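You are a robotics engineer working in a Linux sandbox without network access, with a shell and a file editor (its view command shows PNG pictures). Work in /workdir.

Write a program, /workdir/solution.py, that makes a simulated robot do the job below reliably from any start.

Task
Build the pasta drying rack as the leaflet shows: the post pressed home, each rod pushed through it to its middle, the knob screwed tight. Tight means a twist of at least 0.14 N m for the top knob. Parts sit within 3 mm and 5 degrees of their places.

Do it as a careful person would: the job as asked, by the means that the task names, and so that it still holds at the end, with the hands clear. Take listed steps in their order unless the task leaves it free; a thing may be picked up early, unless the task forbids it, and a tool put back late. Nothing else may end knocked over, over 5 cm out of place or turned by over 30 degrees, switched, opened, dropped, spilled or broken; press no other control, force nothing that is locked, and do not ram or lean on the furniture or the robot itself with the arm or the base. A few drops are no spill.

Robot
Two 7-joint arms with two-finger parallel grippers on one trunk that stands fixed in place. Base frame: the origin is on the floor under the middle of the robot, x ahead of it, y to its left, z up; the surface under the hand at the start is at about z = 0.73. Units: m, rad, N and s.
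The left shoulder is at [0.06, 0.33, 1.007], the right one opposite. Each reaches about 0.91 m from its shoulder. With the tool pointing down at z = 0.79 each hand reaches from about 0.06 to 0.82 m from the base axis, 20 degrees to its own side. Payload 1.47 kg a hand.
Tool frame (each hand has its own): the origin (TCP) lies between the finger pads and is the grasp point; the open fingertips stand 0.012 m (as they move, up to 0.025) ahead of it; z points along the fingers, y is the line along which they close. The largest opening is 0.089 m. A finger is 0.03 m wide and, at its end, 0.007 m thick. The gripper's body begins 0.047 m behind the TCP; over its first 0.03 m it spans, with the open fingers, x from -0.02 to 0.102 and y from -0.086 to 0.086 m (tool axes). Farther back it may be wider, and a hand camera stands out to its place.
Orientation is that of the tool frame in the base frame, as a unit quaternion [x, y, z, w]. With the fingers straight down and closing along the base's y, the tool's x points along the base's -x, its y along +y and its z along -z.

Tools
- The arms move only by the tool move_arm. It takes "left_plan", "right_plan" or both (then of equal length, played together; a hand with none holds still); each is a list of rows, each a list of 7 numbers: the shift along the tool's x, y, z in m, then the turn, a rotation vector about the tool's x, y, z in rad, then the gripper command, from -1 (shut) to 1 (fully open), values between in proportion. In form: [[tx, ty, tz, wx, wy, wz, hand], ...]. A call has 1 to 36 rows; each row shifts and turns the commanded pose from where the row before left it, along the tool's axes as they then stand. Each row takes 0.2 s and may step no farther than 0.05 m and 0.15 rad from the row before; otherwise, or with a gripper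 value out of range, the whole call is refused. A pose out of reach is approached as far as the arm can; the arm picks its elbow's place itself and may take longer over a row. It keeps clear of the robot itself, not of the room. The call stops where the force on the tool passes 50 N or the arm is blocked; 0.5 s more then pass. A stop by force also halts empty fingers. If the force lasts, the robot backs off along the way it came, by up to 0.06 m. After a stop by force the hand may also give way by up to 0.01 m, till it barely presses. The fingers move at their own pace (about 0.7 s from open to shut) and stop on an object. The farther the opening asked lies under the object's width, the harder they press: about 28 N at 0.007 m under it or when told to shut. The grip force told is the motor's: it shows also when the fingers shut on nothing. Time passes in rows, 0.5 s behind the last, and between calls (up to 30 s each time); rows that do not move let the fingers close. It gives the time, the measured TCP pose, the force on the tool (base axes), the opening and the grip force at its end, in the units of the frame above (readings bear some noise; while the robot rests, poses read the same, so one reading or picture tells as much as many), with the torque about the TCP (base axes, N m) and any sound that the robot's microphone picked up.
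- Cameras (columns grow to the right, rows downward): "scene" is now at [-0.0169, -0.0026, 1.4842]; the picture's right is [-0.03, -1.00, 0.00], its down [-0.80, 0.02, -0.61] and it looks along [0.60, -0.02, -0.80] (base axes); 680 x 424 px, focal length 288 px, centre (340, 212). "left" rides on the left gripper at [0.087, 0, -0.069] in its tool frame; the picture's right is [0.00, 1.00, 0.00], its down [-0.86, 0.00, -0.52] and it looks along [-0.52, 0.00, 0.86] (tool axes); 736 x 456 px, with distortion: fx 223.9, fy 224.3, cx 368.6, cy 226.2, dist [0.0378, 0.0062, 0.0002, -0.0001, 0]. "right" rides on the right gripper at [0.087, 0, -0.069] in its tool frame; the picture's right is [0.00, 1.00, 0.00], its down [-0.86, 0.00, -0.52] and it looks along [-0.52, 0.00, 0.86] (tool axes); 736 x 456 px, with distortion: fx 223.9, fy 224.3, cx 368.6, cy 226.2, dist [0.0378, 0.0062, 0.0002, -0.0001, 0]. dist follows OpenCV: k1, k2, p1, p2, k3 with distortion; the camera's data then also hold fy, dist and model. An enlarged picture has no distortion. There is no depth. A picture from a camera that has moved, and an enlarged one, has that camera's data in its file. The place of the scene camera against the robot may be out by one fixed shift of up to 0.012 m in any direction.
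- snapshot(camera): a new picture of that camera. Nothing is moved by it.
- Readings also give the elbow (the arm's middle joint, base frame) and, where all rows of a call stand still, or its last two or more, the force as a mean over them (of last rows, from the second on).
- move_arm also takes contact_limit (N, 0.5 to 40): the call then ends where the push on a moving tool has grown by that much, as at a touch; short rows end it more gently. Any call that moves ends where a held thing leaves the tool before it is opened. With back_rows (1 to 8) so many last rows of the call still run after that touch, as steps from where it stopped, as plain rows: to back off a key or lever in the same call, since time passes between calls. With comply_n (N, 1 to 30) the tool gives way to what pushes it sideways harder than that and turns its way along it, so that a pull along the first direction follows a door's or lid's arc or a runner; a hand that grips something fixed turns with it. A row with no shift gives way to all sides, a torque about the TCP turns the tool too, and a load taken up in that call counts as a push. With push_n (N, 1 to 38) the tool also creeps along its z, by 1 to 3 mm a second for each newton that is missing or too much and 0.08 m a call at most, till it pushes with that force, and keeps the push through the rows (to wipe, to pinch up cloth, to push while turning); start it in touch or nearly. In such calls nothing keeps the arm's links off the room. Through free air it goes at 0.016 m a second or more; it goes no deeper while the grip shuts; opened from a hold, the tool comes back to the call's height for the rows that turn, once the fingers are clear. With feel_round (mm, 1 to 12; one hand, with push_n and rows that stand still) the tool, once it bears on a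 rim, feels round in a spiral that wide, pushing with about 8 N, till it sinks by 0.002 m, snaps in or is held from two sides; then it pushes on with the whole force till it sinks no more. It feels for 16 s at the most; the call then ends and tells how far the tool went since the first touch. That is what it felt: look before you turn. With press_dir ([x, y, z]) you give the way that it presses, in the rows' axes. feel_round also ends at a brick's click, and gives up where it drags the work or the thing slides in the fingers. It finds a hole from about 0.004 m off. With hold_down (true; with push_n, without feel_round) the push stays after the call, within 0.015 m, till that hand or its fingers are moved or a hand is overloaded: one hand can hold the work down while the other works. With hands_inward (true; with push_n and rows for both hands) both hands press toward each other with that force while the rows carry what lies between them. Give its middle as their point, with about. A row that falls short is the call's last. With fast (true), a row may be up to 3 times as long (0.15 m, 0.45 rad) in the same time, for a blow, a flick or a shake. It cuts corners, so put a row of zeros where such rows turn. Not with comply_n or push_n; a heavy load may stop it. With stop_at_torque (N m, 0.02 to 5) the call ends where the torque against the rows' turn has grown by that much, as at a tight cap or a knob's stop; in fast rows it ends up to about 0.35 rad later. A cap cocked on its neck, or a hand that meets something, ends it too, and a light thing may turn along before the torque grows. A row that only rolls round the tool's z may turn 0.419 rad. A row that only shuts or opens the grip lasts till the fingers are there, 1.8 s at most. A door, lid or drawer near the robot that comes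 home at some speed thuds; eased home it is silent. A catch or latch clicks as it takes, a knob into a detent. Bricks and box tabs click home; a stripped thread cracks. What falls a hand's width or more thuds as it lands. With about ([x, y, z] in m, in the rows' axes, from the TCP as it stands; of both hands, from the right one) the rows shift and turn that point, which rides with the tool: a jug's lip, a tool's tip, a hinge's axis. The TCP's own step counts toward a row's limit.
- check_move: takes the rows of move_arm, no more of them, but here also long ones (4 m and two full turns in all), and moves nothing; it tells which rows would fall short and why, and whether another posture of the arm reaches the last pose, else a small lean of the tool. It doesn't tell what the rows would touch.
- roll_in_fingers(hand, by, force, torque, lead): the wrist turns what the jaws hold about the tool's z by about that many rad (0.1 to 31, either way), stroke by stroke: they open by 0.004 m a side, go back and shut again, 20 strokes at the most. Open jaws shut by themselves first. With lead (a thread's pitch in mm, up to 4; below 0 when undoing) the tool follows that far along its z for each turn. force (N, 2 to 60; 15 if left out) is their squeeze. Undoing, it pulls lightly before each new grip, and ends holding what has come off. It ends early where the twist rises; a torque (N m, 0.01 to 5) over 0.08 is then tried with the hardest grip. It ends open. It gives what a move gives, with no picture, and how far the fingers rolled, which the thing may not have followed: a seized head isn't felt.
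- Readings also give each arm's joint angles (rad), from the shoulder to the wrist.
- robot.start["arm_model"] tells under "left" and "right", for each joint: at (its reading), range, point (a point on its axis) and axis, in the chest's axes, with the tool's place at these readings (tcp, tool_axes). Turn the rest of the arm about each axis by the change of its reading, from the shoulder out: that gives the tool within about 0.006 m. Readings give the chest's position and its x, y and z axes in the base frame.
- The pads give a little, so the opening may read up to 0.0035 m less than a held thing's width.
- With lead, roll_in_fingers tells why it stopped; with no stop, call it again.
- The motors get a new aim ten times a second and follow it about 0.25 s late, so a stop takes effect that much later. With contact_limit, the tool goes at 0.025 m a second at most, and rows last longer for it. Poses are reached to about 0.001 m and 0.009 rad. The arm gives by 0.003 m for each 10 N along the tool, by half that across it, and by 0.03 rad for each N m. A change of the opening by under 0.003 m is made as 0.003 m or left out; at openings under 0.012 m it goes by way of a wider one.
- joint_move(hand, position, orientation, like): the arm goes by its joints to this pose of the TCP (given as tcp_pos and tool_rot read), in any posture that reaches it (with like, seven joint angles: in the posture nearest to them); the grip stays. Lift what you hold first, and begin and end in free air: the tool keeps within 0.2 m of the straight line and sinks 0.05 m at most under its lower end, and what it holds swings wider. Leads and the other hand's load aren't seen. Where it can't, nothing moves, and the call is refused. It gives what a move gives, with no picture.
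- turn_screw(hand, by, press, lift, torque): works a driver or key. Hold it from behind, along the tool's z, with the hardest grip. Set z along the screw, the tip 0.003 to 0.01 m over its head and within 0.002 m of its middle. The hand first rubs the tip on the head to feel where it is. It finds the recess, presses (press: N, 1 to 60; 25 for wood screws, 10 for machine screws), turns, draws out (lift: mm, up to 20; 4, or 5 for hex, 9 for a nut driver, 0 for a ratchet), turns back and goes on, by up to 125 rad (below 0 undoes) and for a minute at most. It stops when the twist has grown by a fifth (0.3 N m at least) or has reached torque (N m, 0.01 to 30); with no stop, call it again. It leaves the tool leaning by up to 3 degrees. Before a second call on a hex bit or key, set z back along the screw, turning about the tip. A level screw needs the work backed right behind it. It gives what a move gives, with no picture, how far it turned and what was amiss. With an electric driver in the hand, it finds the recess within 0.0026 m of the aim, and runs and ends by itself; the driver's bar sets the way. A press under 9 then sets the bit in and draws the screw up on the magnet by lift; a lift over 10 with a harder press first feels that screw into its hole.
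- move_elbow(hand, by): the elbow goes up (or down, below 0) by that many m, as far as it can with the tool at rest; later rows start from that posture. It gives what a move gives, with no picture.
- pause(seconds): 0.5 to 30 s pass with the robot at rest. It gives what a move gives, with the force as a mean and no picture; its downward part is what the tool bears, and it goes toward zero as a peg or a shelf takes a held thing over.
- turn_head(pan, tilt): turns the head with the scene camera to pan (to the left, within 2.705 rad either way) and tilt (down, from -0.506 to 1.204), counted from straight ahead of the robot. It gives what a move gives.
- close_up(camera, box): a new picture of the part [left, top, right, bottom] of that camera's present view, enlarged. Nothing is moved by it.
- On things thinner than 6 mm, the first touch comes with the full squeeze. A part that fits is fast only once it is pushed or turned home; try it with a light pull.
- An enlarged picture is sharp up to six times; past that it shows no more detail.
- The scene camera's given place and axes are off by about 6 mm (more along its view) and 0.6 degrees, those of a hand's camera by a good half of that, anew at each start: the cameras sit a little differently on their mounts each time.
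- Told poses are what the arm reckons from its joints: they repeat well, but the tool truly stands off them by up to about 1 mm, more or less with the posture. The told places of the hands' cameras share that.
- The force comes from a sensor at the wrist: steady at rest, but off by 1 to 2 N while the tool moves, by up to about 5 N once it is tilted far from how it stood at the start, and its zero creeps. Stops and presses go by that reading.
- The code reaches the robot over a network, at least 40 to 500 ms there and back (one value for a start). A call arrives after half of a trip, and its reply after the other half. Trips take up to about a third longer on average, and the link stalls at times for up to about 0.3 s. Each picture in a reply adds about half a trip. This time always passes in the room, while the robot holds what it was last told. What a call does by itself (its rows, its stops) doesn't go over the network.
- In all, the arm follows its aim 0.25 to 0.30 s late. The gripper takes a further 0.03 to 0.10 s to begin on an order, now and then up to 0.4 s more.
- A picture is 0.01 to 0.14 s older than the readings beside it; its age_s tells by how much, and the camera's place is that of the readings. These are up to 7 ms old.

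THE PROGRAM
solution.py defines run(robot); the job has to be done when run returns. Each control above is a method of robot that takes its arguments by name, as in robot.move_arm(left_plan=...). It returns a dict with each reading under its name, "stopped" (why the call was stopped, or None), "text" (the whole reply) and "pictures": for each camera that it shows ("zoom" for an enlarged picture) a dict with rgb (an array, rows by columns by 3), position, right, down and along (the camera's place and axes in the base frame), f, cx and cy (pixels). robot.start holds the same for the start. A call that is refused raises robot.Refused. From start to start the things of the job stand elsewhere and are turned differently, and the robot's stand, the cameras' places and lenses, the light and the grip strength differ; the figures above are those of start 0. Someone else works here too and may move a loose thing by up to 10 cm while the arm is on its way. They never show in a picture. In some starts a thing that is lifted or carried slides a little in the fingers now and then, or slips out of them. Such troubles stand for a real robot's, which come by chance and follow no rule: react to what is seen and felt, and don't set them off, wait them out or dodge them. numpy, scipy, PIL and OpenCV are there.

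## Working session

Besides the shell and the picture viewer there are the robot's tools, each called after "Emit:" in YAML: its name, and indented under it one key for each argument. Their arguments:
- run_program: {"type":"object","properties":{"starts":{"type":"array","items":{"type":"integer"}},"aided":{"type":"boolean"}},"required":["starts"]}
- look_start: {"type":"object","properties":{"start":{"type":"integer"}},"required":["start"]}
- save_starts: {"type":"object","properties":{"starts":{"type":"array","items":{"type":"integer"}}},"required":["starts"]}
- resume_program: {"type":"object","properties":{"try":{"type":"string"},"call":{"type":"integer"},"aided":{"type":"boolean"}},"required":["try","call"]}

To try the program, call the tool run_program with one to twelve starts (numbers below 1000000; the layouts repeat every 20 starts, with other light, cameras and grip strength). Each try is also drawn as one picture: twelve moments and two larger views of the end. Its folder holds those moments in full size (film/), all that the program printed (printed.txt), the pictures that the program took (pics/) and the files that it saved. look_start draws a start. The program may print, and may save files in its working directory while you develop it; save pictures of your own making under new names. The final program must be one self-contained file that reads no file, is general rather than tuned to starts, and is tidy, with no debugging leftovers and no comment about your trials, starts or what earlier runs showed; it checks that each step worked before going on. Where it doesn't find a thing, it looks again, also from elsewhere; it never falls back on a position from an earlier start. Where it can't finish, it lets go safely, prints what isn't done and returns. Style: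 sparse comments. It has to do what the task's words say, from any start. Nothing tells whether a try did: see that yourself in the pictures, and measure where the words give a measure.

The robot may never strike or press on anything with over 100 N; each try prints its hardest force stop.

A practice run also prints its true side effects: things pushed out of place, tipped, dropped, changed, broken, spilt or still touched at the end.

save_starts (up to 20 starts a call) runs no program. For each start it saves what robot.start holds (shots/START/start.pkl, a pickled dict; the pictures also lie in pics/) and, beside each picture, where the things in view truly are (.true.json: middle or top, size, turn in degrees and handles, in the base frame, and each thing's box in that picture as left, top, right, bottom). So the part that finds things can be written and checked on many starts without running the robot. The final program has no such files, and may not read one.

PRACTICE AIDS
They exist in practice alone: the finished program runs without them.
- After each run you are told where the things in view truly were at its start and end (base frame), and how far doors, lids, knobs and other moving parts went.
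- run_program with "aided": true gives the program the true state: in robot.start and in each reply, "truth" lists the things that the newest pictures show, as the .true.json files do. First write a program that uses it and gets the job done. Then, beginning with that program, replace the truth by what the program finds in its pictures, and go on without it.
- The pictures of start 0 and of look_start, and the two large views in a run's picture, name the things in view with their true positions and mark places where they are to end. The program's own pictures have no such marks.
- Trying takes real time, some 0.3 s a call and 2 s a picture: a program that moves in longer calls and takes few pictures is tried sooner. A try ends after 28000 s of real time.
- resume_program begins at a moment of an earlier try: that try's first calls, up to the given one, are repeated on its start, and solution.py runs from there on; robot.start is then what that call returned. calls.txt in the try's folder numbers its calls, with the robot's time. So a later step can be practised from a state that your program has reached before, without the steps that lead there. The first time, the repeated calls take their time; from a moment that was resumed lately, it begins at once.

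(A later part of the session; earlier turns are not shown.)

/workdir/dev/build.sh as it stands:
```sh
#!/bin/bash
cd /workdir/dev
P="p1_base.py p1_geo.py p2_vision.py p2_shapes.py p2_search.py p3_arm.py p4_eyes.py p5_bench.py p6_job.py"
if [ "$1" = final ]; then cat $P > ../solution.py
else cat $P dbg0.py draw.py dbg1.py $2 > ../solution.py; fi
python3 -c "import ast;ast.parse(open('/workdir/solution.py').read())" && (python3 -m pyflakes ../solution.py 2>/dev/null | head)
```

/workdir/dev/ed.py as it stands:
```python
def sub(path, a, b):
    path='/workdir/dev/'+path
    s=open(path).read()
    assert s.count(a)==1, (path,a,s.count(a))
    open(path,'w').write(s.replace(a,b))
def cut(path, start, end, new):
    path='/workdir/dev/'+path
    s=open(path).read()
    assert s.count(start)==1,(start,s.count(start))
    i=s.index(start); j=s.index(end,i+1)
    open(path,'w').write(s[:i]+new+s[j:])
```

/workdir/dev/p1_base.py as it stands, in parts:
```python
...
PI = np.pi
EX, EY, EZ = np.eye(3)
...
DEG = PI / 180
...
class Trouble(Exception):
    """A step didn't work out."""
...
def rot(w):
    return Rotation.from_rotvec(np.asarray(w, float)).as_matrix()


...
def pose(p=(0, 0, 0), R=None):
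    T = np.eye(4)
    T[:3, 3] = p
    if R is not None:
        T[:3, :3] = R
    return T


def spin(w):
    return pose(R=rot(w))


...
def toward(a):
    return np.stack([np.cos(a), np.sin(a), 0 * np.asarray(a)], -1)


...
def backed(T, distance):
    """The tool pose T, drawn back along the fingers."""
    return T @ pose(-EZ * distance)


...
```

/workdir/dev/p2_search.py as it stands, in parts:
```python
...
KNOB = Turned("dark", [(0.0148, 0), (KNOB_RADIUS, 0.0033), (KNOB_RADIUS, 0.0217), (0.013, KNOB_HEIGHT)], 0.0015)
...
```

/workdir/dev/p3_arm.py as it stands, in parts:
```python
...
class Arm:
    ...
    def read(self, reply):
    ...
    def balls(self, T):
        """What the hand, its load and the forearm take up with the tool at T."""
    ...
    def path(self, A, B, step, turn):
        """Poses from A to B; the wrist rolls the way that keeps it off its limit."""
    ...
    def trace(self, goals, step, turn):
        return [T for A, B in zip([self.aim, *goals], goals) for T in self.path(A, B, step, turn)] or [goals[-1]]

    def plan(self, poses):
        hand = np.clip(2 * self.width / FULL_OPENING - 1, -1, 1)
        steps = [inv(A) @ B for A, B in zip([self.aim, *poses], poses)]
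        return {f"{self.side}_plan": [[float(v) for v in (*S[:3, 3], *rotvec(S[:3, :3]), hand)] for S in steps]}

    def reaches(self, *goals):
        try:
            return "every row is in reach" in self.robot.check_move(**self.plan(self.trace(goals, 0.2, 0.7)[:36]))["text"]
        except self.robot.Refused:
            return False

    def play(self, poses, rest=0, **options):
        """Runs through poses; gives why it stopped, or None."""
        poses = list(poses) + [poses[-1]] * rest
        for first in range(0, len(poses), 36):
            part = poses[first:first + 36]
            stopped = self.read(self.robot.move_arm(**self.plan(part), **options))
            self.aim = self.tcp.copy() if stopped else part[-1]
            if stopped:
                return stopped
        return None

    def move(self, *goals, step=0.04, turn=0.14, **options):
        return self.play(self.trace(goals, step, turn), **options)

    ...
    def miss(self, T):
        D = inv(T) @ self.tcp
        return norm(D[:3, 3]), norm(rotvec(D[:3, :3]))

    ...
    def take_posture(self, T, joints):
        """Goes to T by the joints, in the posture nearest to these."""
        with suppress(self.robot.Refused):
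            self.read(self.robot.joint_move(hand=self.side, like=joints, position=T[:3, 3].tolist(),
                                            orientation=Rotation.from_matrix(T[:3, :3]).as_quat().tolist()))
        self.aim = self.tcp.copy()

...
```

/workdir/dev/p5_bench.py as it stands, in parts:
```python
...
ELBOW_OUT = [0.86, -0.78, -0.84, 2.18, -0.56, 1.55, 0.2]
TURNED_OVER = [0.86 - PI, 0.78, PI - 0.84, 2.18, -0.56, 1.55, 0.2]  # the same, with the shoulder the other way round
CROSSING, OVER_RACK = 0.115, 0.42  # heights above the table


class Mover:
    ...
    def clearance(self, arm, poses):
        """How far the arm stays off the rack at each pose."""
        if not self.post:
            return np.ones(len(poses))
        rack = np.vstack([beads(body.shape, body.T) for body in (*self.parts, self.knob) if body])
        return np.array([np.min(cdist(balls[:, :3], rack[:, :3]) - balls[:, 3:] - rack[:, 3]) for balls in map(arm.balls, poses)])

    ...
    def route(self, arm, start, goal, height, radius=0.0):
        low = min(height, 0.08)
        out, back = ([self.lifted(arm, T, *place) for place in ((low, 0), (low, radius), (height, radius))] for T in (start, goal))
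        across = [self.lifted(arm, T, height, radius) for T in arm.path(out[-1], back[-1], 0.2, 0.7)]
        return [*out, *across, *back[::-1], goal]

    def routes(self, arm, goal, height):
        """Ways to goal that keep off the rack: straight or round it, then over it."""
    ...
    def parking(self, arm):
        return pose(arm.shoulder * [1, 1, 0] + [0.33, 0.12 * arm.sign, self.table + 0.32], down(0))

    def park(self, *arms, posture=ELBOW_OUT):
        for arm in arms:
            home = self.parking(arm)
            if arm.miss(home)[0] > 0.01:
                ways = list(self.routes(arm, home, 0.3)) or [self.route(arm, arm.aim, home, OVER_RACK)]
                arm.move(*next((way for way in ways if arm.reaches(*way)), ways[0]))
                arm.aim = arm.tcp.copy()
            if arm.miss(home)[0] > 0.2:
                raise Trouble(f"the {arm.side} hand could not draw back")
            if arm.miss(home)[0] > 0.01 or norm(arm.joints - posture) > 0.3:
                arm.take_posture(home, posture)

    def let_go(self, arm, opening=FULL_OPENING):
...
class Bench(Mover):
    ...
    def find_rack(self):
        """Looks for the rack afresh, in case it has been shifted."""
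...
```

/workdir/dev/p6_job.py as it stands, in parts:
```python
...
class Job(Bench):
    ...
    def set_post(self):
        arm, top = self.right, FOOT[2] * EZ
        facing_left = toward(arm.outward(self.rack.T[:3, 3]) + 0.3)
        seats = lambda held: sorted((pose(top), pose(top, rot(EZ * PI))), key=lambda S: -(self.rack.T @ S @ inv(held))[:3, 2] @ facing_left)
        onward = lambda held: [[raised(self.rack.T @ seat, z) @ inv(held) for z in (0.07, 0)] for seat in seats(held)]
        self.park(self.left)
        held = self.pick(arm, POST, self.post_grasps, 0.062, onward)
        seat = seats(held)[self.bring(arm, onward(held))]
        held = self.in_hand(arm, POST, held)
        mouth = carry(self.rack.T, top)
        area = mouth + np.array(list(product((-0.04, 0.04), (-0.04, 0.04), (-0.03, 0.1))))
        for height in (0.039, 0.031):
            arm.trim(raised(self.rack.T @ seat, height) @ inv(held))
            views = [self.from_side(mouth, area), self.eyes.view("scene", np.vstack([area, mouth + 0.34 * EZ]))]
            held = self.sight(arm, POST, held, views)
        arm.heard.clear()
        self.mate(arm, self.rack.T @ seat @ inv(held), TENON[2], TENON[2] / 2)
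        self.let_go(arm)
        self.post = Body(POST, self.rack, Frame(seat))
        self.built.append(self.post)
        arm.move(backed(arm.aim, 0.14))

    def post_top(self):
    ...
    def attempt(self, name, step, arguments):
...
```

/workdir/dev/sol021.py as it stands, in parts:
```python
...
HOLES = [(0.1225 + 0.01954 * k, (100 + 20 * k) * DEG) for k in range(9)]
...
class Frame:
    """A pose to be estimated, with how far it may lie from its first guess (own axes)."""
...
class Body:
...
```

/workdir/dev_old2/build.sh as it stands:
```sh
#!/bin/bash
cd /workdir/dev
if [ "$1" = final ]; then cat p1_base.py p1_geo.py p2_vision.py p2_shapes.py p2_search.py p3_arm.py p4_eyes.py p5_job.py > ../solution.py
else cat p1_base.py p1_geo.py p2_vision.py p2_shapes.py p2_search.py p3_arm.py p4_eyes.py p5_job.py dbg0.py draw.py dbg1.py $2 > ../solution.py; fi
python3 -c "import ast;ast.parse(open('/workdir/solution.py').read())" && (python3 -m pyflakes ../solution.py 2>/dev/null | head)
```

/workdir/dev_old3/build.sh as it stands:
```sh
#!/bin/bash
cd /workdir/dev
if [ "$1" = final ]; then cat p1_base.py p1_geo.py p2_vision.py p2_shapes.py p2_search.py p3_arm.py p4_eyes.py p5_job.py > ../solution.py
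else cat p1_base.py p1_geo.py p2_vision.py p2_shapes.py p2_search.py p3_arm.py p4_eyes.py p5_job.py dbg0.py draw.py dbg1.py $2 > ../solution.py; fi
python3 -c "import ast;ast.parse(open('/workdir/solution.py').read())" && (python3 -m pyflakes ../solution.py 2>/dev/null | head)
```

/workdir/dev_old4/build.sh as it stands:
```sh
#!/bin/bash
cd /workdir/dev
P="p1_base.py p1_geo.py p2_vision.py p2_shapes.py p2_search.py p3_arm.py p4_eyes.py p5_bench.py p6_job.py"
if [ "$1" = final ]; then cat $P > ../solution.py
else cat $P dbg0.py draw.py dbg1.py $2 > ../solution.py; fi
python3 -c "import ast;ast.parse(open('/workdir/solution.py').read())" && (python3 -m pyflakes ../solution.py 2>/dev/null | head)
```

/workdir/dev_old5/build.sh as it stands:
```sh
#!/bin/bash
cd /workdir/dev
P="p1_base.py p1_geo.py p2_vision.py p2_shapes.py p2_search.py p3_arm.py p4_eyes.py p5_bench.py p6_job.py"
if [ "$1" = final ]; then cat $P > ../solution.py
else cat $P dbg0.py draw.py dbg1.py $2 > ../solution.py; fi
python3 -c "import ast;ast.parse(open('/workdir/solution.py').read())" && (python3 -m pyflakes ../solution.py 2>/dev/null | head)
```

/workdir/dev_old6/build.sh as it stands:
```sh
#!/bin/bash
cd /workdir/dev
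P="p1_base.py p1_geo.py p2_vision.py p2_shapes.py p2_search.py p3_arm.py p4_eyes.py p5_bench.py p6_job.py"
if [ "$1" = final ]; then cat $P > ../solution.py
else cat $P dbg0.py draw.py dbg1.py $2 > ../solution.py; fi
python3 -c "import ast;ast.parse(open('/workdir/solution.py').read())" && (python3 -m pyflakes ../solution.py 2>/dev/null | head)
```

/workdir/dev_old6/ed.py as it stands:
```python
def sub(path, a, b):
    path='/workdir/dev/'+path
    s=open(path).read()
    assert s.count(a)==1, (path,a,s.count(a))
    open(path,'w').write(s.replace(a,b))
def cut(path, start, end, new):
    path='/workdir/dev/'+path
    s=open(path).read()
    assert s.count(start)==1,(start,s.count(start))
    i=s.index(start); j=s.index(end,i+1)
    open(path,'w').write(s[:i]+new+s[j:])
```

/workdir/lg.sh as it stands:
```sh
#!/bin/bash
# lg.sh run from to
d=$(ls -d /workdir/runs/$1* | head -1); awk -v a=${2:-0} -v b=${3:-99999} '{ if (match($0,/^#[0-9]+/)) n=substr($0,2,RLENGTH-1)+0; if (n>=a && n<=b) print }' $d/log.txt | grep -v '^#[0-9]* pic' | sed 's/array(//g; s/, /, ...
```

View /workdir/m.png

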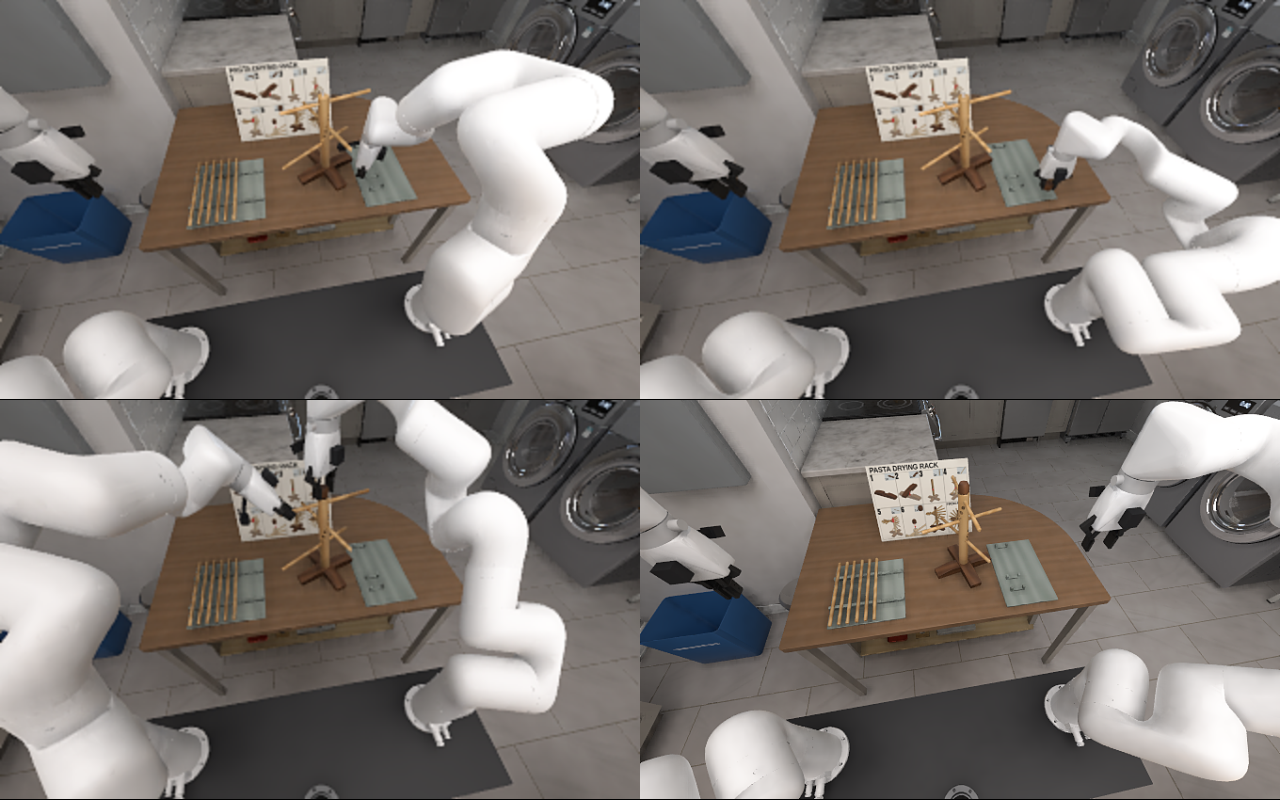

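```bash
cd /workdir; ./lg.sh 029_start61 255 285 330; echo; grep -n "could not draw back" runs/029_start77/log.txt | head -3; grep "== step" runs/029_start77/log.txt runs/029_start61/log.txt runs/029_start72/log.txt
```

```text
#255 check ok 6
#256 t=349.0 R n=28 p=[0.3982,0.0176,0.9783] F=[-0.4,0.0,-2.1] T=[-0.07,-0.04,-0.08] op=0.0353/27.8 q=[1.4,0.6,-0.7,2.7,-0.1,-1.6,0.4] ey=-0.15 
 in hand [ 0.75 1.46 0.54 0.22 -0.08 -2.15]
 d026 inhand [[0.92]]
#258 t=351.7 R n=6 contact_limit=8 p=[0.398,0.0185,0.9471] F=[-0.74,0.21,-1.82] T=[-0.09,-0.03,-0.1] op=0.0353/27.7 q=[0.3,0.6,0.4,2.7,-0.3,-1.7,-0.3] ey=-0.24 
#259 t=352.9 R n=3 contact_limit=8 p=[0.3992,0.0185,0.9467] F=[-0.63,-0.01,-1.99] T=[-0.08,-0.03,-0.1] op=0.0353/27.5 q=[0.3,0.6,0.4,2.7,-0.3,-1.7,-0.3] ey=-0.24 
 trim [-0.26 0.13 -0.19 -0.02 0.14 -0.07]
#260 check ok 2
#261 t=356.1 L n=12 p=[0.2909,0.168,0.8333] F=[1.18,0.18,-0.97] T=[-0.14,0.09,-0.06] op=0.0096/0.1 q=[1.0,-0.7,-0.9,3.1,-0.4,0.4,0.7] ey=0.50 
 sight: held moved [ 2.12 0.93 -0.24 -0.13 -1.01 0.15] rack [402.85 19.82 729.31 -0.01 0.02 -4.93]
 d027 sight [[0.9,0.88,0.87],[0.64,0.88,0.94]]
#264 t=358.2 R n=3 contact_limit=8 p=[0.4003,0.018,0.9389] F=[-0.87,0.08,-2.01] T=[-0.09,-0.02,-0.1] op=0.0353/27.4 q=[0.2,0.7,0.5,2.7,-0.3,-1.6,-0.4] ey=-0.26 
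 trim [-0.19 0.17 -0.04 -0.11 0.01 -0.35]
 sight: held moved [ 0.37 0.43 0.33 0.03 -0.04 0.09] rack [402.87 19.47 729.19 -0. 0.03 -5. ]
 d028 sight [[0.91,0.94,0.87],[0.76,0.92,0.94]]
#267 t=360.2 R n=3 contact_limit=8 p=[0.4003,0.0179,0.9371] F=[-0.82,0.0,-2.13] T=[-0.06,-0.05,-0.1] op=0.0353/27.8 q=[0.2,0.7,0.5,2.7,-0.3,-1.7,-0.4] ey=-0.26 
 trim [-0.34 -0.07 -0.28 0.05 -0.04 -0.34]
#268 t=364.0 R n=16 contact_limit=5 p=[0.4012,0.0178,0.9105] F=[-0.6,0.2,-0.2] T=[-0.05,-0.05,-0.12] op=0.0353/28.8 q=[0.0,0.9,0.7,2.6,-0.4,-1.6,-0.6] ey=-0.29 ['stopped in row 16 (right hand): touch']
#269 t=366.7 R n=10 push_n=25 press_dir=[-1. -0.02 -0.01] p=[0.4018,0.0183,0.909] F=[-1.56,-2.1,19.61] T=[0.06,0.02,-0.08] op=0.0353/27.6 q=[0.0,1.0,0.7,2.6,-0.4,-1.7,-0.6] ey=-0.29 ['heard: snap']
 mate end [ 1.33 0.89 0.98 0.3 1.22 -0.14]
#270 t=368.8 R n=1 p=[0.4021,0.0184,0.909] F=[-0.58,-0.05,0.13] T=[-0.07,-0.04,-0.14] op=0.0888/0.0 q=[0.0,1.0,0.7,2.6,-0.4,-1.7,-0.6] ey=-0.29 
#271 t=370.0 R n=2 p=[0.3638,-0.0299,0.896] F=[-0.5,0.3,-0.1] T=[-0.06,-0.05,-0.11] op=0.0888/0.1 q=[-0.3,1.2,0.8,2.8,-0.6,-1.6,-1.0] ey=-0.38 
#272 t=371.4 R n=4 p=[0.3194,-0.0858,0.8956] F=[-0.5,0.2,-0.1] T=[-0.06,-0.04,-0.1] op=0.0888/0.0 q=[-0.5,1.3,0.7,3.0,-0.9,-1.6,-1.2] ey=-0.44 ["right hand out of reach,approached as far as the arm can: row 3 (row 3: the arm would meet the robot's body; short by 0.034 m and 0.0 rad)"]
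== step 3 press the post home after call 272 cpu 63 wall 507
 route left len 0.48 top 1.05 room 0.119
 route left len 0.70 top 1.15 room 0.120
#273 check ok 3
#274 t=374.9 L n=13 p=[0.3896,0.4507,1.0504] F=[0.1,0.0,-0.2] T=[0.03,0.01,0.0] op=0.0096/0.0 q=[1.0,-0.9,-0.9,2.2,-0.6,1.6,0.3] ey=0.52 
 route right len 0.44 top 1.05 room 0.164
 route right len 0.66 top 1.15 room 0.164
#275 check right hand would fall short: row 1,2,3,4 (row 1: the arm would meet the robot's body; short by 0.114 m and 0.0 rad; another posture of the arm reaches the last pose) 4
#276 check right hand would fall short: row 1,2,3,4,5,6 (row 1: the arm would meet the robot's body; short by 0.111 m and 0.0 rad; another posture of the arm reaches the last pose) 6
#277 t=376.0 R n=19 p=[0.3198,-0.0853,0.9091] F=[-0.7,-0.1,-0.3] T=[-0.04,-0.06,-0.09] op=0.0888/0.0 q=[-0.6,1.3,0.7,3.1,-0.8,-1.6,-1.2] ey=-0.46 ["right hand out of reach,approached as far as the arm can: row 1 (row 1: the arm would meet the robot's body; short by 0.019 m and 0.0 rad)"]
 TROUBLE in park the right hand could not draw back
#278 t=377.1 pause L n=0 seconds=0.5 p=[0.3897,0.4498,1.0502] F=[-0.22,0.06,-0.3] T=[0.01,-0.05,0.0] op=0.0096/0.1 q=[1.0,-0.9,-0.9,2.2,-0.6,1.6,0.3] ey=0.53 
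#278 t=377.1 pause R n=0 seconds=0.5 p=[0.3198,-0.0853,0.9089] F=[-0.66,0.07,-0.23] T=[-0.06,-0.05,-0.11] op=0.0888/0.0 q=[-0.6,1.3,0.7,3.1,-0.8,-1.6,-1.2] ey=-0.45 
#279 t=378.2 pause L n=0 seconds=0.5 p=[0.3897,0.4498,1.0502] F=[-0.27,0.04,-0.32] T=[0.02,-0.04,0.0] op=0.0096/0.2 q=[1.0,-0.9,-0.9,2.2,-0.6,1.6,0.3] ey=0.53 
#279 t=378.2 pause R n=0 seconds=0.5 p=[0.3198,-0.0853,0.9089] F=[-0.69,0.1,-0.24] T=[-0.04,-0.06,-0.11] op=0.0888/0.1 q=[-0.6,1.3,0.7,3.1,-0.8,-1.6,-1.2] ey=-0.46 
#280 t=379.1 R n=1 p=[0.3198,-0.0853,0.9089] F=[-0.68,0.09,-0.25] T=[-0.06,-0.04,-0.12] op=0.0888/0.0 q=[-0.6,1.3,0.7,3.1,-0.8,-1.6,-1.2] ey=-0.46 
#281 t=379.9 R n=2 p=[0.3187,-0.0866,0.9087] F=[-0.6,0.2,-0.3] T=[-0.03,-0.07,-0.11] op=0.0888/0.1 q=[-0.6,1.3,0.7,3.1,-0.8,-1.6,-1.2] ey=-0.46 ["right hand out of reach,approached as far as the arm can: row 1 (row 1: the arm would meet the robot's body; short by 0.029 m and 0.0 rad)"]
 route right len 0.44 top 1.05 room 0.156
 route right len 0.66 top 1.15 room 0.156
#282 check right hand would fall short: row 1,2,3,4 (row 1: the arm would meet the robot's body; short by 0.121 m and 0.0 rad; another posture of the arm reaches the last pose) 4
#283 check right hand would fall short: row 1,2,3,4,5,6 (row 1: the arm would meet the robot's body; short by 0.121 m and 0.0 rad; another posture of the arm reaches the last pose) 6
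#284 t=381.1 R n=19 p=[0.3188,-0.0865,0.9087] F=[-0.7,0.0,-0.3] T=[-0.03,-0.07,-0.1] op=0.0888/0.1 q=[-0.6,1.3,0.7,3.1,-0.8,-1.6,-1.2] ey=-0.46 ["right hand out of reach,approached as far as the arm can: row 1 (row 1: the arm would meet the robot's body; short by 0.03 m and 0.0 rad)"]
 TROUBLE in park the right hand could not draw back
#285 t=382.2 pause L n=0 seconds=0.5 p=[0.3897,0.4497,1.0502] F=[-0.26,0.01,-0.3] T=[0.01,-0.1,0.01] op=0.0096/0.1 q=[1.0,-0.9,-0.9,2.2,-0.6,1.6,0.3] ey=0.53 
#285 t=382.2 pause R n=0 seconds=0.5 p=[0.3188,-0.0865,0.9087] F=[-0.68,0.09,-0.33] T=[-0.02,-0.08,-0.09] op=0.0888/0.0 q=[-0.6,1.3,0.7,3.1,-0.8,-1.6,-1.2] ey=-0.46 

300:  TROUBLE in park the right hand could not draw back
988:  TROUBLE in park the right hand could not draw back
989:  TROUBLE in pick the right hand could not draw back
runs/029_start77/log.txt:== step 0 lay the lower foot after call 0 cpu 1 wall 0
runs/029_start77/log.txt:== step 1 fit the cross foot after call 70 cpu 13 wall 144
runs/029_start77/log.txt:== step 2 stand the post in the feet after call 144 cpu 23 wall 298
runs/029_start77/log.txt:== step 3 press the post home after call 203 cpu 33 wall 413
runs/029_start77/log.txt:== step 4 rod 1 after call 218 cpu 33 wall 431
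runs/029_start77/log.txt:== step 5 rod 2 after call 276 cpu 39 wall 570
runs/029_start77/log.txt:== step 6 rod 3 after call 402 cpu 53 wall 861
runs/029_start77/log.txt:== step 7 check the rods after call 508 cpu 65 wall 1159
runs/029_start77/log.txt:== step 8 check the post after call 527 cpu 67 wall 1197
runs/029_start77/log.txt:== step 9 screw the knob tight after call 528 cpu 67 wall 1198
runs/029_start61/log.txt:== step 0 lay the lower foot after call 0 cpu 1 wall 0
runs/029_start61/log.txt:== step 1 fit the cross foot after call 161 cpu 45 wall 313
runs/029_start61/log.txt:== step 2 stand the post in the feet after call 214 cpu 54 wall 401
runs/029_start61/log.txt:== step 3 press the post home after call 272 cpu 63 wall 507
runs/029_start72/log.txt:== step 0 lay the lower foot after call 0 cpu 1 wall 0
runs/029_start72/log.txt:== step 1 fit the cross foot after call 71 cpu 12 wall 143
runs/029_start72/log.txt:== step 2 stand the post in the feet after call 123 cpu 20 wall 242
runs/029_start72/log.txt:== step 3 press the post home after call 182 cpu 30 wall 365
runs/029_start72/log.txt:== step 4 rod 1 after call 188 cpu 30 wall 374
runs/029_start72/log.txt:== step 5 rod 2 after call 246 cpu 37 wall 521
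runs/029_start72/log.txt:== step 6 rod 3 after call 382 cpu 51 wall 871
runs/029_start72/log.txt:== step 7 check the rods after call 488 cpu 62 wall 1187
runs/029_start72/log.txt:== step 8 check the post after call 506 cpu 64 wall 1227
runs/029_start72/log.txt:== step 9 screw the knob tight after call 507 cpu 64 wall 1228
runs/029_start72/log.txt:== step 10 look the rack over after call 821 cpu 104 wall 2148
```

```bash
cd /workdir; ./lg.sh 029_start77 605 650 330; cat dev/kin.py | head -80; cat dev/dbg0.py
```

```text
#605 t=915.4 R n=5 p=[0.5153,-0.2956,0.8298] F=[0.1,-0.1,0.1] T=[-0.01,-0.02,0.01] op=0.0492/0.0 q=[0.7,0.6,-0.7,1.8,0.3,1.4,-0.3] ey=-0.23 
#607 t=919.7 R n=4 contact_limit=6 p=[0.4877,-0.2964,0.7727] F=[0.3,1.9,-0.3] T=[-0.04,0.05,0.01] op=0.0429/0.1 q=[0.7,0.6,-0.7,1.9,0.4,1.2,-0.3] ey=-0.23 ['stopped in row 4 (right hand): touch']
#608 t=920.8 R n=1 p=[0.4938,-0.2975,0.7864] F=[0.2,-0.1,0.2] T=[-0.01,-0.01,0.01] op=0.0492/0.1 q=[0.7,0.6,-0.7,1.9,0.4,1.2,-0.3] ey=-0.23 
#609 t=922.0 R n=1 p=[0.4938,-0.2975,0.7862] F=[0.23,-0.02,0.22] T=[-0.01,-0.03,0.01] op=0.0374/0.0 q=[0.7,0.6,-0.7,1.9,0.4,1.3,-0.3] ey=-0.23 
#610 t=924.4 R n=7 contact_limit=6 p=[0.4873,-0.2984,0.7732] F=[0.8,1.8,0.7] T=[0.03,-0.01,-0.05] op=0.0377/1.2 q=[0.7,0.6,-0.7,1.9,0.4,1.2,-0.3] ey=-0.23 ['stopped in row 7 (right hand): touch']
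#611 t=926.0 R n=4 push_n=8 press_dir=[0.44 0. 0.9 ] p=[0.4874,-0.2997,0.7664] F=[0.28,1.39,2.09] T=[0.01,-0.01,-0.02] op=0.0377/0.6 q=[0.7,0.6,-0.7,1.9,0.4,1.2,-0.3] ey=-0.23 
#612 t=926.9 R n=1 p=[0.4874,-0.2995,0.7672] F=[0.2,0.4,0.1] T=[0.0,-0.06,0.01] op=0.0377/0.3 q=[0.7,0.6,-0.7,1.9,0.4,1.2,-0.3] ey=-0.23 
#613 t=928.1 R n=1 p=[0.4874,-0.299,0.7678] F=[0.21,1.87,0.56] T=[0.02,0.0,-0.05] op=0.0329/28.0 q=[0.7,0.6,-0.7,1.9,0.4,1.2,-0.3] ey=-0.23 
#614 t=932.7 R n=19 push_n=8 press_dir=[0.44 0. 0.9 ] p=[0.4867,-0.2699,0.7673] F=[1.6,-5.4,6.8] T=[0.0,-0.08,0.06] op=0.0329/28.0 q=[0.7,0.6,-0.6,1.9,0.4,1.2,-0.2] ey=-0.22 
#615 t=934.3 R n=1 p=[0.4865,-0.2701,0.7673] F=[0.48,0.01,0.38] T=[-0.04,0.0,0.02] op=0.0485/0.1 q=[0.7,0.6,-0.6,1.9,0.4,1.2,-0.2] ey=-0.22 
#616 t=935.5 R n=2 p=[0.5105,-0.2635,0.818] F=[0.1,-0.1,0.0] T=[-0.02,-0.03,0.01] op=0.0485/0.0 q=[0.7,0.6,-0.7,1.8,0.3,1.4,-0.2] ey=-0.23 
 take False [ 485.45 -298.47 769.45 174.39 6.62 -40.1 ]
 d077 bad_take [[0.85],[0.65]]
 route right len 0.09 top 0.88 room 0.025
#617 check ok 2
#618 t=937.5 R n=5 p=[0.4529,-0.2964,0.8724] F=[0.4,0.2,0.1] T=[-0.03,0.02,0.01] op=0.0485/0.1 q=[0.9,-0.1,-0.8,2.4,-0.0,0.9,0.0] ey=-0.34 
#619 t=938.7 R n=2 p=[0.4549,-0.301,0.877] F=[0.2,0.0,0.2] T=[-0.01,0.0,0.01] op=0.0485/0.0 q=[0.9,-0.1,-0.8,2.3,-0.1,0.9,0.0] ey=-0.34 
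 recognise knob hand [ 0.4814 -0.2691 0.7534] axis [-1. -0.08 0.02] share 0.92
 d078
 examine knob ([ 496.39,-267.94, 753.13, 26.47, -85.68, -19.91]),[ 0.4814,-0.2691, 0.7534]))
 route right len 0.07 top 0.87 room 0.105
#622 check ok 3
#623 t=943.8 R n=9 p=[0.4191,-0.2779,0.8088] F=[0.2,0.1,0.2] T=[0.07,0.02,0.0] op=0.0485/0.1 q=[-0.2,0.5,0.3,3.1,0.1,-1.3,-0.1] ey=-0.35 
#625 t=947.8 R n=4 contact_limit=6 p=[0.4729,-0.2701,0.7646] F=[-1.1,0.2,1.2] T=[0.03,-0.05,-0.05] op=0.0485/0.1 q=[-0.1,0.7,0.3,2.8,0.1,-1.3,-0.2] ey=-0.35 
#626 t=948.9 R n=1 p=[0.4731,-0.2693,0.7656] F=[-0.59,-0.52,2.0] T=[0.06,-0.07,-0.04] op=0.0333/28.0 q=[-0.1,0.7,0.3,2.8,0.1,-1.3,-0.2] ey=-0.35 
 take True [ 473.18 -270.41 764.22 -158.32 -11.16 -77.21]
 d079 take [[0.91],[0.88]]
 held [ 3.96 2.11 25.78 -158.98 -44.28 55.23]
 route right len 0.38 top 0.84 room 0.116
#627 check ok 7
#628 t=963.4 R n=17 contact_limit=10 p=[0.4846,-0.5273,0.8446] F=[0.3,0.1,-0.2] T=[0.0,-0.01,0.05] op=0.0333/28.3 q=[-0.4,1.1,-0.3,0.8,-2.9,-1.7,3.0] ey=-0.44 ['right hand out of reach,approached as far as the arm can: row 15 (row 15: joint 6 at its end (1 is at the shoulder); short by 0.008 m and 0.052 rad)']
#629 t=966.3 R n=2 contact_limit=10 p=[0.4817,-0.5344,0.7967] F=[0.6,0.0,-0.1] T=[0.0,0.03,0.04] op=0.0333/28.4 q=[-0.4,1.3,-0.3,0.7,-2.9,-1.6,3.0] ey=-0.45 
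#630 t=967.3 R n=1 contact_limit=10 p=[0.4818,-0.5343,0.7968] F=[0.4,0.1,0.0] T=[-0.02,0.0,0.04] op=0.0333/28.1 q=[-0.4,1.3,-0.3,0.7,-2.9,-1.6,3.0] ey=-0.45 ['right hand out of reach,approached as far as the arm can: row 1 (row 1: joint 6,7 at its end (1 is at the shoulder); short by 0.005 m and 0.017 rad)']
#631 t=970.4 R n=13 contact_limit=4 p=[0.4818,-0.5337,0.7594] F=[0.4,-0.2,0.5] T=[0.01,0.0,0.04] op=0.0333/27.8 q=[-0.3,1.4,-0.5,0.6,-2.6,-1.6,3.0] ey=-0.45 ['stopped in row 12 (right hand): touch']
#632 t=971.5 R n=1 p=[0.4818,-0.5336,0.7594] F=[0.53,0.05,0.18] T=[-0.01,0.03,0.06] op=0.0407/0.1 q=[-0.3,1.4,-0.5,0.6,-2.6,-1.6,3.0] ey=-0.45 
#633 t=972.6 R n=2 p=[0.4844,-0.5355,0.7683] F=[0.6,-0.1,-0.1] T=[0.02,0.04,0.04] op=0.0407/0.1 q=[-0.4,1.4,-0.3,0.5,-2.9,-1.7,3.1] ey=-0.46 ['right hand out of reach,approached as far as the arm can: row 1 (row 1: joint 6,7 at its end (1 is at the shoulder); short by 0.021 m and 0.0 rad)']
 route right len 0.35 top 1.05 room 0.263
 route right len 0.57 top 1.15 room 0.263
#634 check right hand would fall short: row 1,2,3 (row 1: joint 6,7 at its end (1 is at the shoulder); short by 0.06 m and 0.0 rad; another posture of the arm reaches the last pose) 3
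#635 check right hand would fall short: row 1,2,3 (row 1: joint 6,7 at its end (1 is at the shoulder); short by 0.116 m and 0.0 rad; another posture of the arm reaches the last pose) 4
#636 t=974.3 R n=11 p=[0.4821,-0.5344,0.8161] F=[0.5,-0.1,-0.1] T=[0.04,0.03,0.03] op=0.0407/0.0 q=[-0.4,1.2,-0.3,0.7,-2.9,-1.7,3.0] ey=-0.45 ['right hand out of reach,approached as far as the arm can: row 2 (row 2: joint 6,7 at its end (1 is at the shoulder); short by 0.024 m and 0.0 rad)']
 TROUBLE in park the right hand could not draw back
 TROUBLE in pick the right hand could not draw back
#637 t=975.5 pause L n=0 seconds=0.5 p=[0.3907,0.4509,1.0495] F=[0.28,-0.14,0.49] T=[0.0,0.04,0.01] op=0.0104/0.1 q=[0.8,-0.7,-0.8,2.2,-0.5,1.5,0.2] ey=0.48 
#637 t=975.5 pause R n=0 seconds=0.5 p=[0.4816,-0.5345,0.8159] F=[0.58,0.06,-0.03] T=[0.01,0.04,0.04] op=0.0407/0.1 q=[-0.4,1.2,-0.3,0.7,-2.9,-1.7,3.0] ey=-0.45 
#638 t=976.8 pause L n=0 seconds=0.5 p=[0.3907,0.4509,1.0495] F=[0.27,-0.2,0.49] T=[0.01,0.03,0.01] op=0.0104/0.1 q=[0.8,-0.7,-0.8,2.2,-0.5,1.5,0.2] ey=0.48 
#638 t=976.8 pause R n=0 seconds=0.5 p=[0.4816,-0.5345,0.8159] F=[0.59,0.06,-0.06] T=[0.03,0.04,0.03] op=0.0407/0.0 q=[-0.4,1.2,-0.3,0.7,-2.9,-1.7,3.0] ey=-0.45 
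#639 t=978.0 R n=1 p=[0.4816,-0.5345,0.8159] F=[0.61,0.08,-0.06] T=[0.01,0.06,0.04] op=0.0607/0.0 q=[-0.4,1.2,-0.3,0.7,-2.9,-1.7,3.0] ey=-0.45 
#640 t=979.0 R n=2 p=[0.4826,-0.5345,0.8188] F=[0.7,0.1,-0.3] T=[0.01,0.06,0.05] op=0.0607/0.1 q=[-0.4,1.2,-0.3,0.7,-2.9,-1.7,3.0] ey=-0.45 ['right hand out of reach,approached as far as the arm can: row 1 (row 1: joint 6,7 at its end (1 is at the shoulder); short by 0.027 m and 0.0 rad)']
 route right len 0.30 top 1.05 room 0.255
 route right len 0.51 top 1.15 room 0.255
#641 check right hand would fall short: row 1,2 (row 1: joint 6,7 at its end (1 is at the shoulder); short by 0.14 m and 0.0 rad; another posture of the arm reaches the last pose) 2
#642 check right hand would fall short: row 1,2,3 (row 1: joint 6,7 at its end (1 is at the shoulder); short by 0.117 m and 0.0 rad; another posture of the arm reaches the last pose) 4
#643 t=980.4 R n=9 p=[0.4796,-0.5341,0.8384] F=[0.1,0.8,0.4] T=[-0.09,-0.05,0.06] op=0.0607/0.1 q=[-0.4,1.2,-0.2,0.8,-3.0,-1.6,3.1] ey=-0.45 ['right hand out of reach,approached as far as the arm can: row 1 (row 1: joint 6,7 at its end (1 is at the shoulder); short by 0.021 m and 0.0 rad)']
 TROUBLE in park the right hand could not draw back
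#644 t=981.6 pause L n=0 seconds=0.5 p=[0.3907,0.4509,1.0495] F=[0.38,-0.16,0.46] T=[0.02,0.07,0.01] op=0.0104/0.1 q=[0.8,-0.7,-0.8,2.2,-0.5,1.5,0.2] ey=0.48 
#644 t=981.6 pause R n=0 seconds=0.5 p=[0.4797,-0.5341,0.8384] F=[0.49,0.16,-0.16] T=[-0.02,0.02,0.05] op=0.0607/0.1 q=[-0.4,1.2,-0.2,0.8,-3.0,-1.7,3.1] ey=-0.45 
#645 t=982.8 pause L n=0 seconds=0.5 p=[0.3907,0.4509,1.0495] F=[0.38,-0.12,0.44] T=[0.02,0.07,0.02] op=0.0104/0.1 q=[0.8,-0.7,-0.8,2.2,-0.5,1.5,0.2] ey=0.48 
#645 t=982.8 pause R n=0 seconds=0.5 p=[0.4797,-0.5341,0.8384] F=[0.51,0.15,-0.09] T=[0.0,0.04,0.03] op=0.0607/0.0 q=[-0.4,1.2,-0.2,0.8,-3.0,-1.7,3.1] ey=-0.45 
#646 t=983.9 R n=1 p=[0.4797,-0.5341,0.8384] F=[0.49,0.16,-0.06] T=[-0.03,0.03,0.05] op=0.0807/0.0 q=[-0.4,1.2,-0.2,0.8,-3.0,-1.7,3.1] ey=-0.45 
#647 t=984.9 R n=2 p=[0.4808,-0.5343,0.8415] F=[0.5,0.1,0.3] T=[-0.01,0.02,0.03] op=0.0807/0.0 q=[-0.4,1.2,-0.2,0.7,-3.0,-1.7,3.1] ey=-0.45 ['right hand out of reach,approached as far as the arm can: row 1 (row 1: joint 6,7 at its end (1 is at the shoulder); short by 0.027 m and 0.0 rad)']
 route right len 0.27 top 1.05 room 0.247
 route right len 0.49 top 1.15 room 0.247
#648 check right hand would fall short: row 1,2 (row 1: joint 6,7 at its end (1 is at the shoulder); short by 0.126 m and 0.0 rad; another posture of the arm reaches the last pose) 2
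#649 check right hand would fall short: row 1,2,3 (row 1: joint 6,7 at its end (1 is at the shoulder); short by 0.118 m and 0.0 rad; another posture of the arm reaches the last pose) 4
#650 t=986.3 R n=9 p=[0.479,-0.5331,0.8525] F=[0.2,0.2,-0.1] T=[-0.02,-0.01,0.04] op=0.0807/0.1 q=[-0.4,1.1,-0.2,0.8,-3.0,-1.7,3.1] ey=-0.45 ['right hand out of reach,approached as far as the arm can: row 1 (row 1: joint 6,7 at its end (1 is at the shoulder); short by 0.023 m and 0.0 rad)']
 TROUBLE in park the right hand could not draw back
import numpy as np,pickle
from scipy.spatial.transform import Rotation as Rot
from scipy.optimize import least_squares
def rv(w): return Rot.from_rotvec(np.asarray(w,float)).as_matrix()
def logr(R): return Rot.from_matrix(R).as_rotvec()
def rz(a): return rv([0,0,a])
DOWN=np.diag([-1.,1,-1])
S=pickle.load(open('/workdir/shots/0/start.pkl','rb'))
def rod(a,t):
    K=np.array([[0,-a[2],a[1]],[a[2],0,-a[0]],[-a[1],a[0],0]])
    return np.eye(3)+np.sin(t)*K+(1-np.cos(t))*K@K
def fk(h,q):
    m=S['arm_model'][h];R=np.eye(3);t=np.array([0,0,1.007]);P=[];A=[]
    for i in range(7):
        p=np.array(m['point'][i]);a=np.array(m['axis'][i]);a=a/np.linalg.norm(a)
        P.append(R@p+t);A.append(R@a)
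        Q=rod(a,q[i]-m['at'][i]);t=t+R@(p-Q@p);R=R@Q
    return R@np.array(m['tcp'])+t,R@np.array(m['tool_axes']).T,np.array(P),np.array(A)
RNG=np.array(S['arm_model']['left']['range'])
def ik(h,p,R,q,it=40):
    q=np.array(q,float)
    for k in range(it):
        t,Q,P,A=fk(h,q)
        e=np.r_[p-t,0.3*logr(R@Q.T)]
        if np.linalg.norm(e)<1e-4: break
        J=np.vstack([np.cross(A,t-P).T,0.3*A.T])
        d=J.T@np.linalg.solve(J@J.T+1e-4*np.eye(6),e)
        q+=d*min(1,0.5/np.abs(d).max())
    else: return None
    q=(q-RNG.mean(1)+np.pi)%(2*np.pi)-np.pi+RNG.mean(1)
    return q
def margin(q): return np.minimum(q-RNG[:,0],RNG[:,1]-q).min()
def sols(h,p,R,n=60,seed=0):
    rs=np.random.RandomState(seed);out=[]
    for i in range(n):
        q=ik(h,np.array(p),R,rs.uniform(RNG[:,0],RNG[:,1]))
        if q is not None and margin(q)>0: out.append(q)
    return out
def tool(az,tilt):
    # az: azimuth of the camera side; tilt>0: fingers point away from the camera side
    return rz(az-np.pi)@rv([0,-tilt,0])@DOWN
if __name__=='__main__':
    np.set_printoptions(precision=2,suppress=True,linewidth=200)
    def show(h,p,R,k=5):
        s=[q for q in sols(h,p,R,120) if abs(q[4])<2.2 and fk(h,q)[2][3][2]>0.95]
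        print(h,p,len(s))
        s.sort(key=lambda q:-margin(q))
        for q in s[:1]+s[len(s)//3:][:1]+s[2*len(s)//3:][:1]: print('   ',q,'m %.2f'%margin(q),'elbow',fk(h,q)[2][3],'wrist',fk(h,q)[2][4])
    print(tool(np.pi,0.4))
    for p in [(0.335,0.464,0.765),(0.335,0.33,0.765),(0.335,0.224,0.765),(0.385,0.074,0.765),(0.535,0.024,0.765),(0.535,0.364,0.765)]:
        show('left',p,tool(np.pi,0.4))

import pickle as _pk, time as _time
from PIL import Image as _Image
np.set_printoptions(precision=4, suppress=True, linewidth=200)
_LOG = None
def log(*a):
    global _LOG
    if _LOG is None: _LOG = open('log.txt', 'w')
    print(*a, file=_LOG); _LOG.flush()
class Spy:
    def __init__(s, r): s.r = r; s.start = r.start; s.Refused = r.Refused; s.n = 0; s.last = r.start; s.npic = 0; s.truth = r.start.get('truth')
    def __getattr__(s, name):
        f = getattr(s.r, name)
        def call(**kw):
            s.n += 1
            try: r = f(**kw)
            except s.r.Refused as e:
                log(f'#{s.n} {name} REFUSED {e}'); raise
            if r.get('truth'): s.truth = r['truth']
            if name in ('snapshot', 'close_up'):
                s.npic += 1
                log(f"#{s.n} pic{s.npic} {kw['camera']}")
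            elif name == 'check_move':
                log(f'#{s.n} check', 'ok' if 'every row' in r['text'] else r['text'][:260].replace('\n', ' '), len(kw.get('left_plan', kw.get('right_plan'))))
            else:
                s.last = r
                hs = [h for h in ('left', 'right') if h + '_plan' in kw or kw.get('hand') == h] or ['left', 'right']
                known = ('tcp_pos','tool_rot','contact_force','mean force','wrist_torque','opening','finger_force','joint angles','elbow','chest ','head pan','joints allow')
                extra = [l for l in r['text'].split('\n') if not any(k in l.split(':')[0] for k in known) and not l.startswith('t:')]
                for h in hs:
                    o = ' '.join(f'{k}={np.round(v, 2) if k in ("press_dir", "by") else v}' for k, v in kw.items() if not k.endswith('_plan') and k not in ('position', 'orientation', 'like', 'hand'))
                    extra = [e.replace('the force on the tool changed by as much as was asked; the commanded pose now lies on the row\'s line, as far along as the tool got', 'touch') for e in extra]
                    log(f"#{s.n} t={r['t']} {name if name != 'move_arm' else ''} {h[0].upper()} n={len(kw.get(h + '_plan', []))} {o or ''} p={r[h + '_tcp_pos']} F={r.get(h + '_mean force', r[h + '_contact_force'])} T={r[h + '_wrist_torque']} op={r[h + '_opening']}/{r[h + '_finger_force']} q={[round(v, 1) for v in r[h + '_joint angles']]} ey={r[h + '_elbow'][1]:.2f} {extra or ''}")
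            return r
        return call
```

```bash
cd /workdir; cp -r dev dev_old7; cat > /tmp/e1.py <<'EOF'
import sys; sys.path.insert(0,'dev')
from ed import *
sub('p3_arm.py','''            stopped = self.read(self.robot.move_arm(**self.plan(part), **options))
            self.aim = self.tcp.copy() if stopped else part[-1]
            if stopped:
                return stopped
        return None
''','''            reply = self.robot.move_arm(**self.plan(part), **options)
            if self.read(reply) or "out of reach" in reply["text"]:
                self.aim = self.tcp.copy()
                return reply["stopped"]
            self.aim = part[-1]
        return None
''')
sub('p5_bench.py','''    def park(self, *arms, posture=ELBOW_OUT):
        for arm in arms:
            home = self.parking(arm)
            if arm.miss(home)[0] > 0.01:
                ways = list(self.routes(arm, home, 0.3)) or [self.route(arm, arm.aim, home, OVER_RACK)]
                arm.move(*next((way for way in ways if arm.reaches(*way)), ways[0]))
                arm.aim = arm.tcp.copy()
            if arm.miss(home)[0] > 0.2:
                raise Trouble(f"the {arm.side} hand could not draw back")
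            if arm.miss(home)[0] > 0.01 or norm(arm.joints - posture) > 0.3:
                arm.take_posture(home, posture)
''','''    def elbow_room(self, arm, T):
        """How far the arm stays off the rack and off the table, up to what a change of posture needs."""
        return np.minimum([self.clearance(arm, [T])[0], np.min(arm.balls(T) @ [0, 0, 1, -1]) - self.table], OPEN_AIR)

    def edge_away(self, arm):
        """Takes the one short step in reach that leaves the arm most room."""
        ways = [0 * EZ, EZ, *toward(np.arange(8) * PI / 4)]
        turns = [0 * EZ, *np.eye(3), *-np.eye(3)]
        steps = [pose(0.04 * way) @ arm.aim @ spin(0.3 * turn) for way, turn in product(ways, turns)][1:]
        home, least = self.parking(arm), np.minimum(self.elbow_room(arm, arm.aim), 0.02)
        steps.sort(key=lambda T: 0.3 * norm((T - home)[:3, 3]) - self.elbow_room(arm, T) @ [2, 1])
        for T in steps:
            if np.all(self.elbow_room(arm, T) >= least) and arm.reaches(T):
                arm.move(T, contact_limit=5)
                return

    def draw_back(self, arm, home):
        """Goes toward home till the arm is in the open."""
        for _ in range(10):
            ways = list(self.routes(arm, home, 0.3))
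            if ways:
                arm.move(*next((way for way in ways if arm.reaches(*way)), ways[0]))
            rest = arm.trace([home], 0.05, PI)
            if arm.miss(home)[0] < 0.2 or min(self.elbow_room(arm, T).min() for T in (arm.aim, *rest)) >= OPEN_AIR:
                return
            self.edge_away(arm)
        raise Trouble(f"the {arm.side} hand could not draw back")

    def park(self, *arms, posture=ELBOW_OUT):
        for arm in arms:
            home = self.parking(arm)
            if arm.miss(home)[0] > 0.01:
                self.draw_back(arm, home)
            if arm.miss(home)[0] > 0.01 or norm(arm.joints - posture) > 0.3:
                arm.take_posture(home, posture)
''')
sub('p5_bench.py','CROSSING, OVER_RACK = 0.115, 0.42  # heights above the table\n','CROSSING, OVER_RACK = 0.115, 0.42  # heights above the table\nOPEN_AIR = 0.12\n')
sub('p6_job.py','''        self.built.append(self.post)
        arm.move(backed(arm.aim, 0.14))
''','''        self.built.append(self.post)
''')
EOF
python3 /tmp/e1.py; grep -h "out of reach" runs/02[5-9]*/log.txt | sed 's/.*\[.\(right\|left\) hand out/\1 hand out/' | cut -c1-60 | sed 's/row [0-9]*/row N/g' | sort | uniq -c | sort -rn | head; grep -c "out of reach" runs/027*/log.txt
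```

```text
     39 right hand out of reach, approached as far as the arm can: r
      3 left hand out of reach, approached as far as the arm can: ro
runs/027_start100/log.txt:0
runs/027_start101/log.txt:0
runs/027_start102/log.txt:1
runs/027_start103/log.txt:0
runs/027_start104/log.txt:0
runs/027_start105/log.txt:1
runs/027_start106/log.txt:0
runs/027_start107/log.txt:0
runs/027_start108/log.txt:0
runs/027_start109/log.txt:0
runs/027_start110/log.txt:0
runs/027_start111/log.txt:0
```

```bash
cd /workdir; cat > dev/x8.py <<'EOF'
def resync(job):
    r = job.robot
    HOLES[:] = [HOLES[0], HOLES[4], HOLES[8]]
    for a in job.arms:
        a.read(r.start); a.aim = a.tcp.copy(); a.width = a.opening
def exp61(job):
    resync(job)
    job.attempt(*list(job.steps())[3])
    job.robot.snapshot(camera='scene')
def exp77(job):
    resync(job)
    job.park(job.right)
    job.robot.snapshot(camera='scene')
    job.attempt(*list(job.steps())[9])
def exp72(job):
    resync(job)
    a = job.right
    a.width = 0
    a.load = Body(KNOB, Frame(pose([0.00025, -0.00063, 0.02955], rot(np.array([-152.12, -93.93, -0.77]) * DEG)))); a.source = a.tcp.copy()
    job.park(a)
    job.find_rack()
    job.robot.snapshot(camera='scene')
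EOF
(cat dev/x8.py; echo "RESUME = ('029_start61', 3, 272, exp61)") > dev/x8a.py; dev/build.sh dev x8a.py; sed -n 268,274p runs/029_start61/calls.txt | cut -c1-200
```

```text
268 364.0 s move_arm
269 366.7 s move_arm
270 368.8 s move_arm
271 370.0 s move_arm
272 371.4 s move_arm
273 371.5 s check_move
274 374.9 s move_arm
```

Emit:
resume_program:
  try: "029_start61"
  call: 272

```text
start 61: the program ran to its end; ended at 397 s after 46 calls; force stops 0; side effects: none; picture: runs/030_start61/film.png
truly, at the start (base frame, m): lower rack foot middle [0.477, 0.029, 0.745], turned -97.0 degrees; notched cross foot middle [0.507, -0.374, 0.751], turned -54.0 degrees; drying rod middle [0.44, 0.464, 0.754], turned 0.0 degrees; drying rod middle [0.44, 0.434, 0.754], turned 0.0 degrees; drying rod middle [0.44, 0.404, 0.754], turned 0.0 degrees; drying rod middle [0.44, 0.374, 0.754], turned 0.0 degrees; drying rod middle [0.44, 0.344, 0.754], turned 0.0 degrees; drying rod middle [0.44, 0.314, 0.754], turned 0.0 degrees; drying rod middle [0.44, 0.286, 0.754], turned 0.0 degrees; drying rod middle [0.44, 0.254, 0.754], turned 0.0 degrees; drying rod middle [0.44, 0.224, 0.754], turned 0.0 degrees; drilled post middle [0.458, -0.207, 0.762], turned -90.0 degrees; top knob middle [0.289, -0.147, 0.753], turned -89.0 degrees; rod board middle [0.44, 0.345, 0.741], turned -90.0 degrees; pasta rack leaflet middle [0.77, 0.035, 0.863], turned -90.0 degrees; post board middle [0.455, -0.245, 0.744], turned -90.0 degrees
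truly, at the end (base frame, m): lower rack foot middle [0.404, 0.021, 0.745], turned 175.0 degrees; notched cross foot middle [0.405, 0.021, 0.745], turned -5.0 degrees; drying rod middle [0.44, 0.464, 0.754], turned 0.0 degrees; drying rod middle [0.44, 0.434, 0.754], turned 0.0 degrees; drying rod middle [0.44, 0.404, 0.754], turned 0.0 degrees; drying rod middle [0.44, 0.374, 0.754], turned 0.0 degrees; drying rod middle [0.44, 0.344, 0.754], turned 0.0 degrees; drying rod middle [0.44, 0.314, 0.754], turned 0.0 degrees; drying rod middle [0.44, 0.286, 0.754], turned 0.0 degrees; drying rod middle [0.44, 0.254, 0.754], turned 0.0 degrees; drying rod middle [0.44, 0.224, 0.754], turned 0.0 degrees; drilled post middle [0.404, 0.021, 0.903], turned -5.0 degrees; top knob middle [0.289, -0.147, 0.753], turned -89.0 degrees; rod board middle [0.44, 0.345, 0.741], turned -90.0 degrees; post board middle [0.455, -0.245, 0.744], turned -90.0 degrees
```

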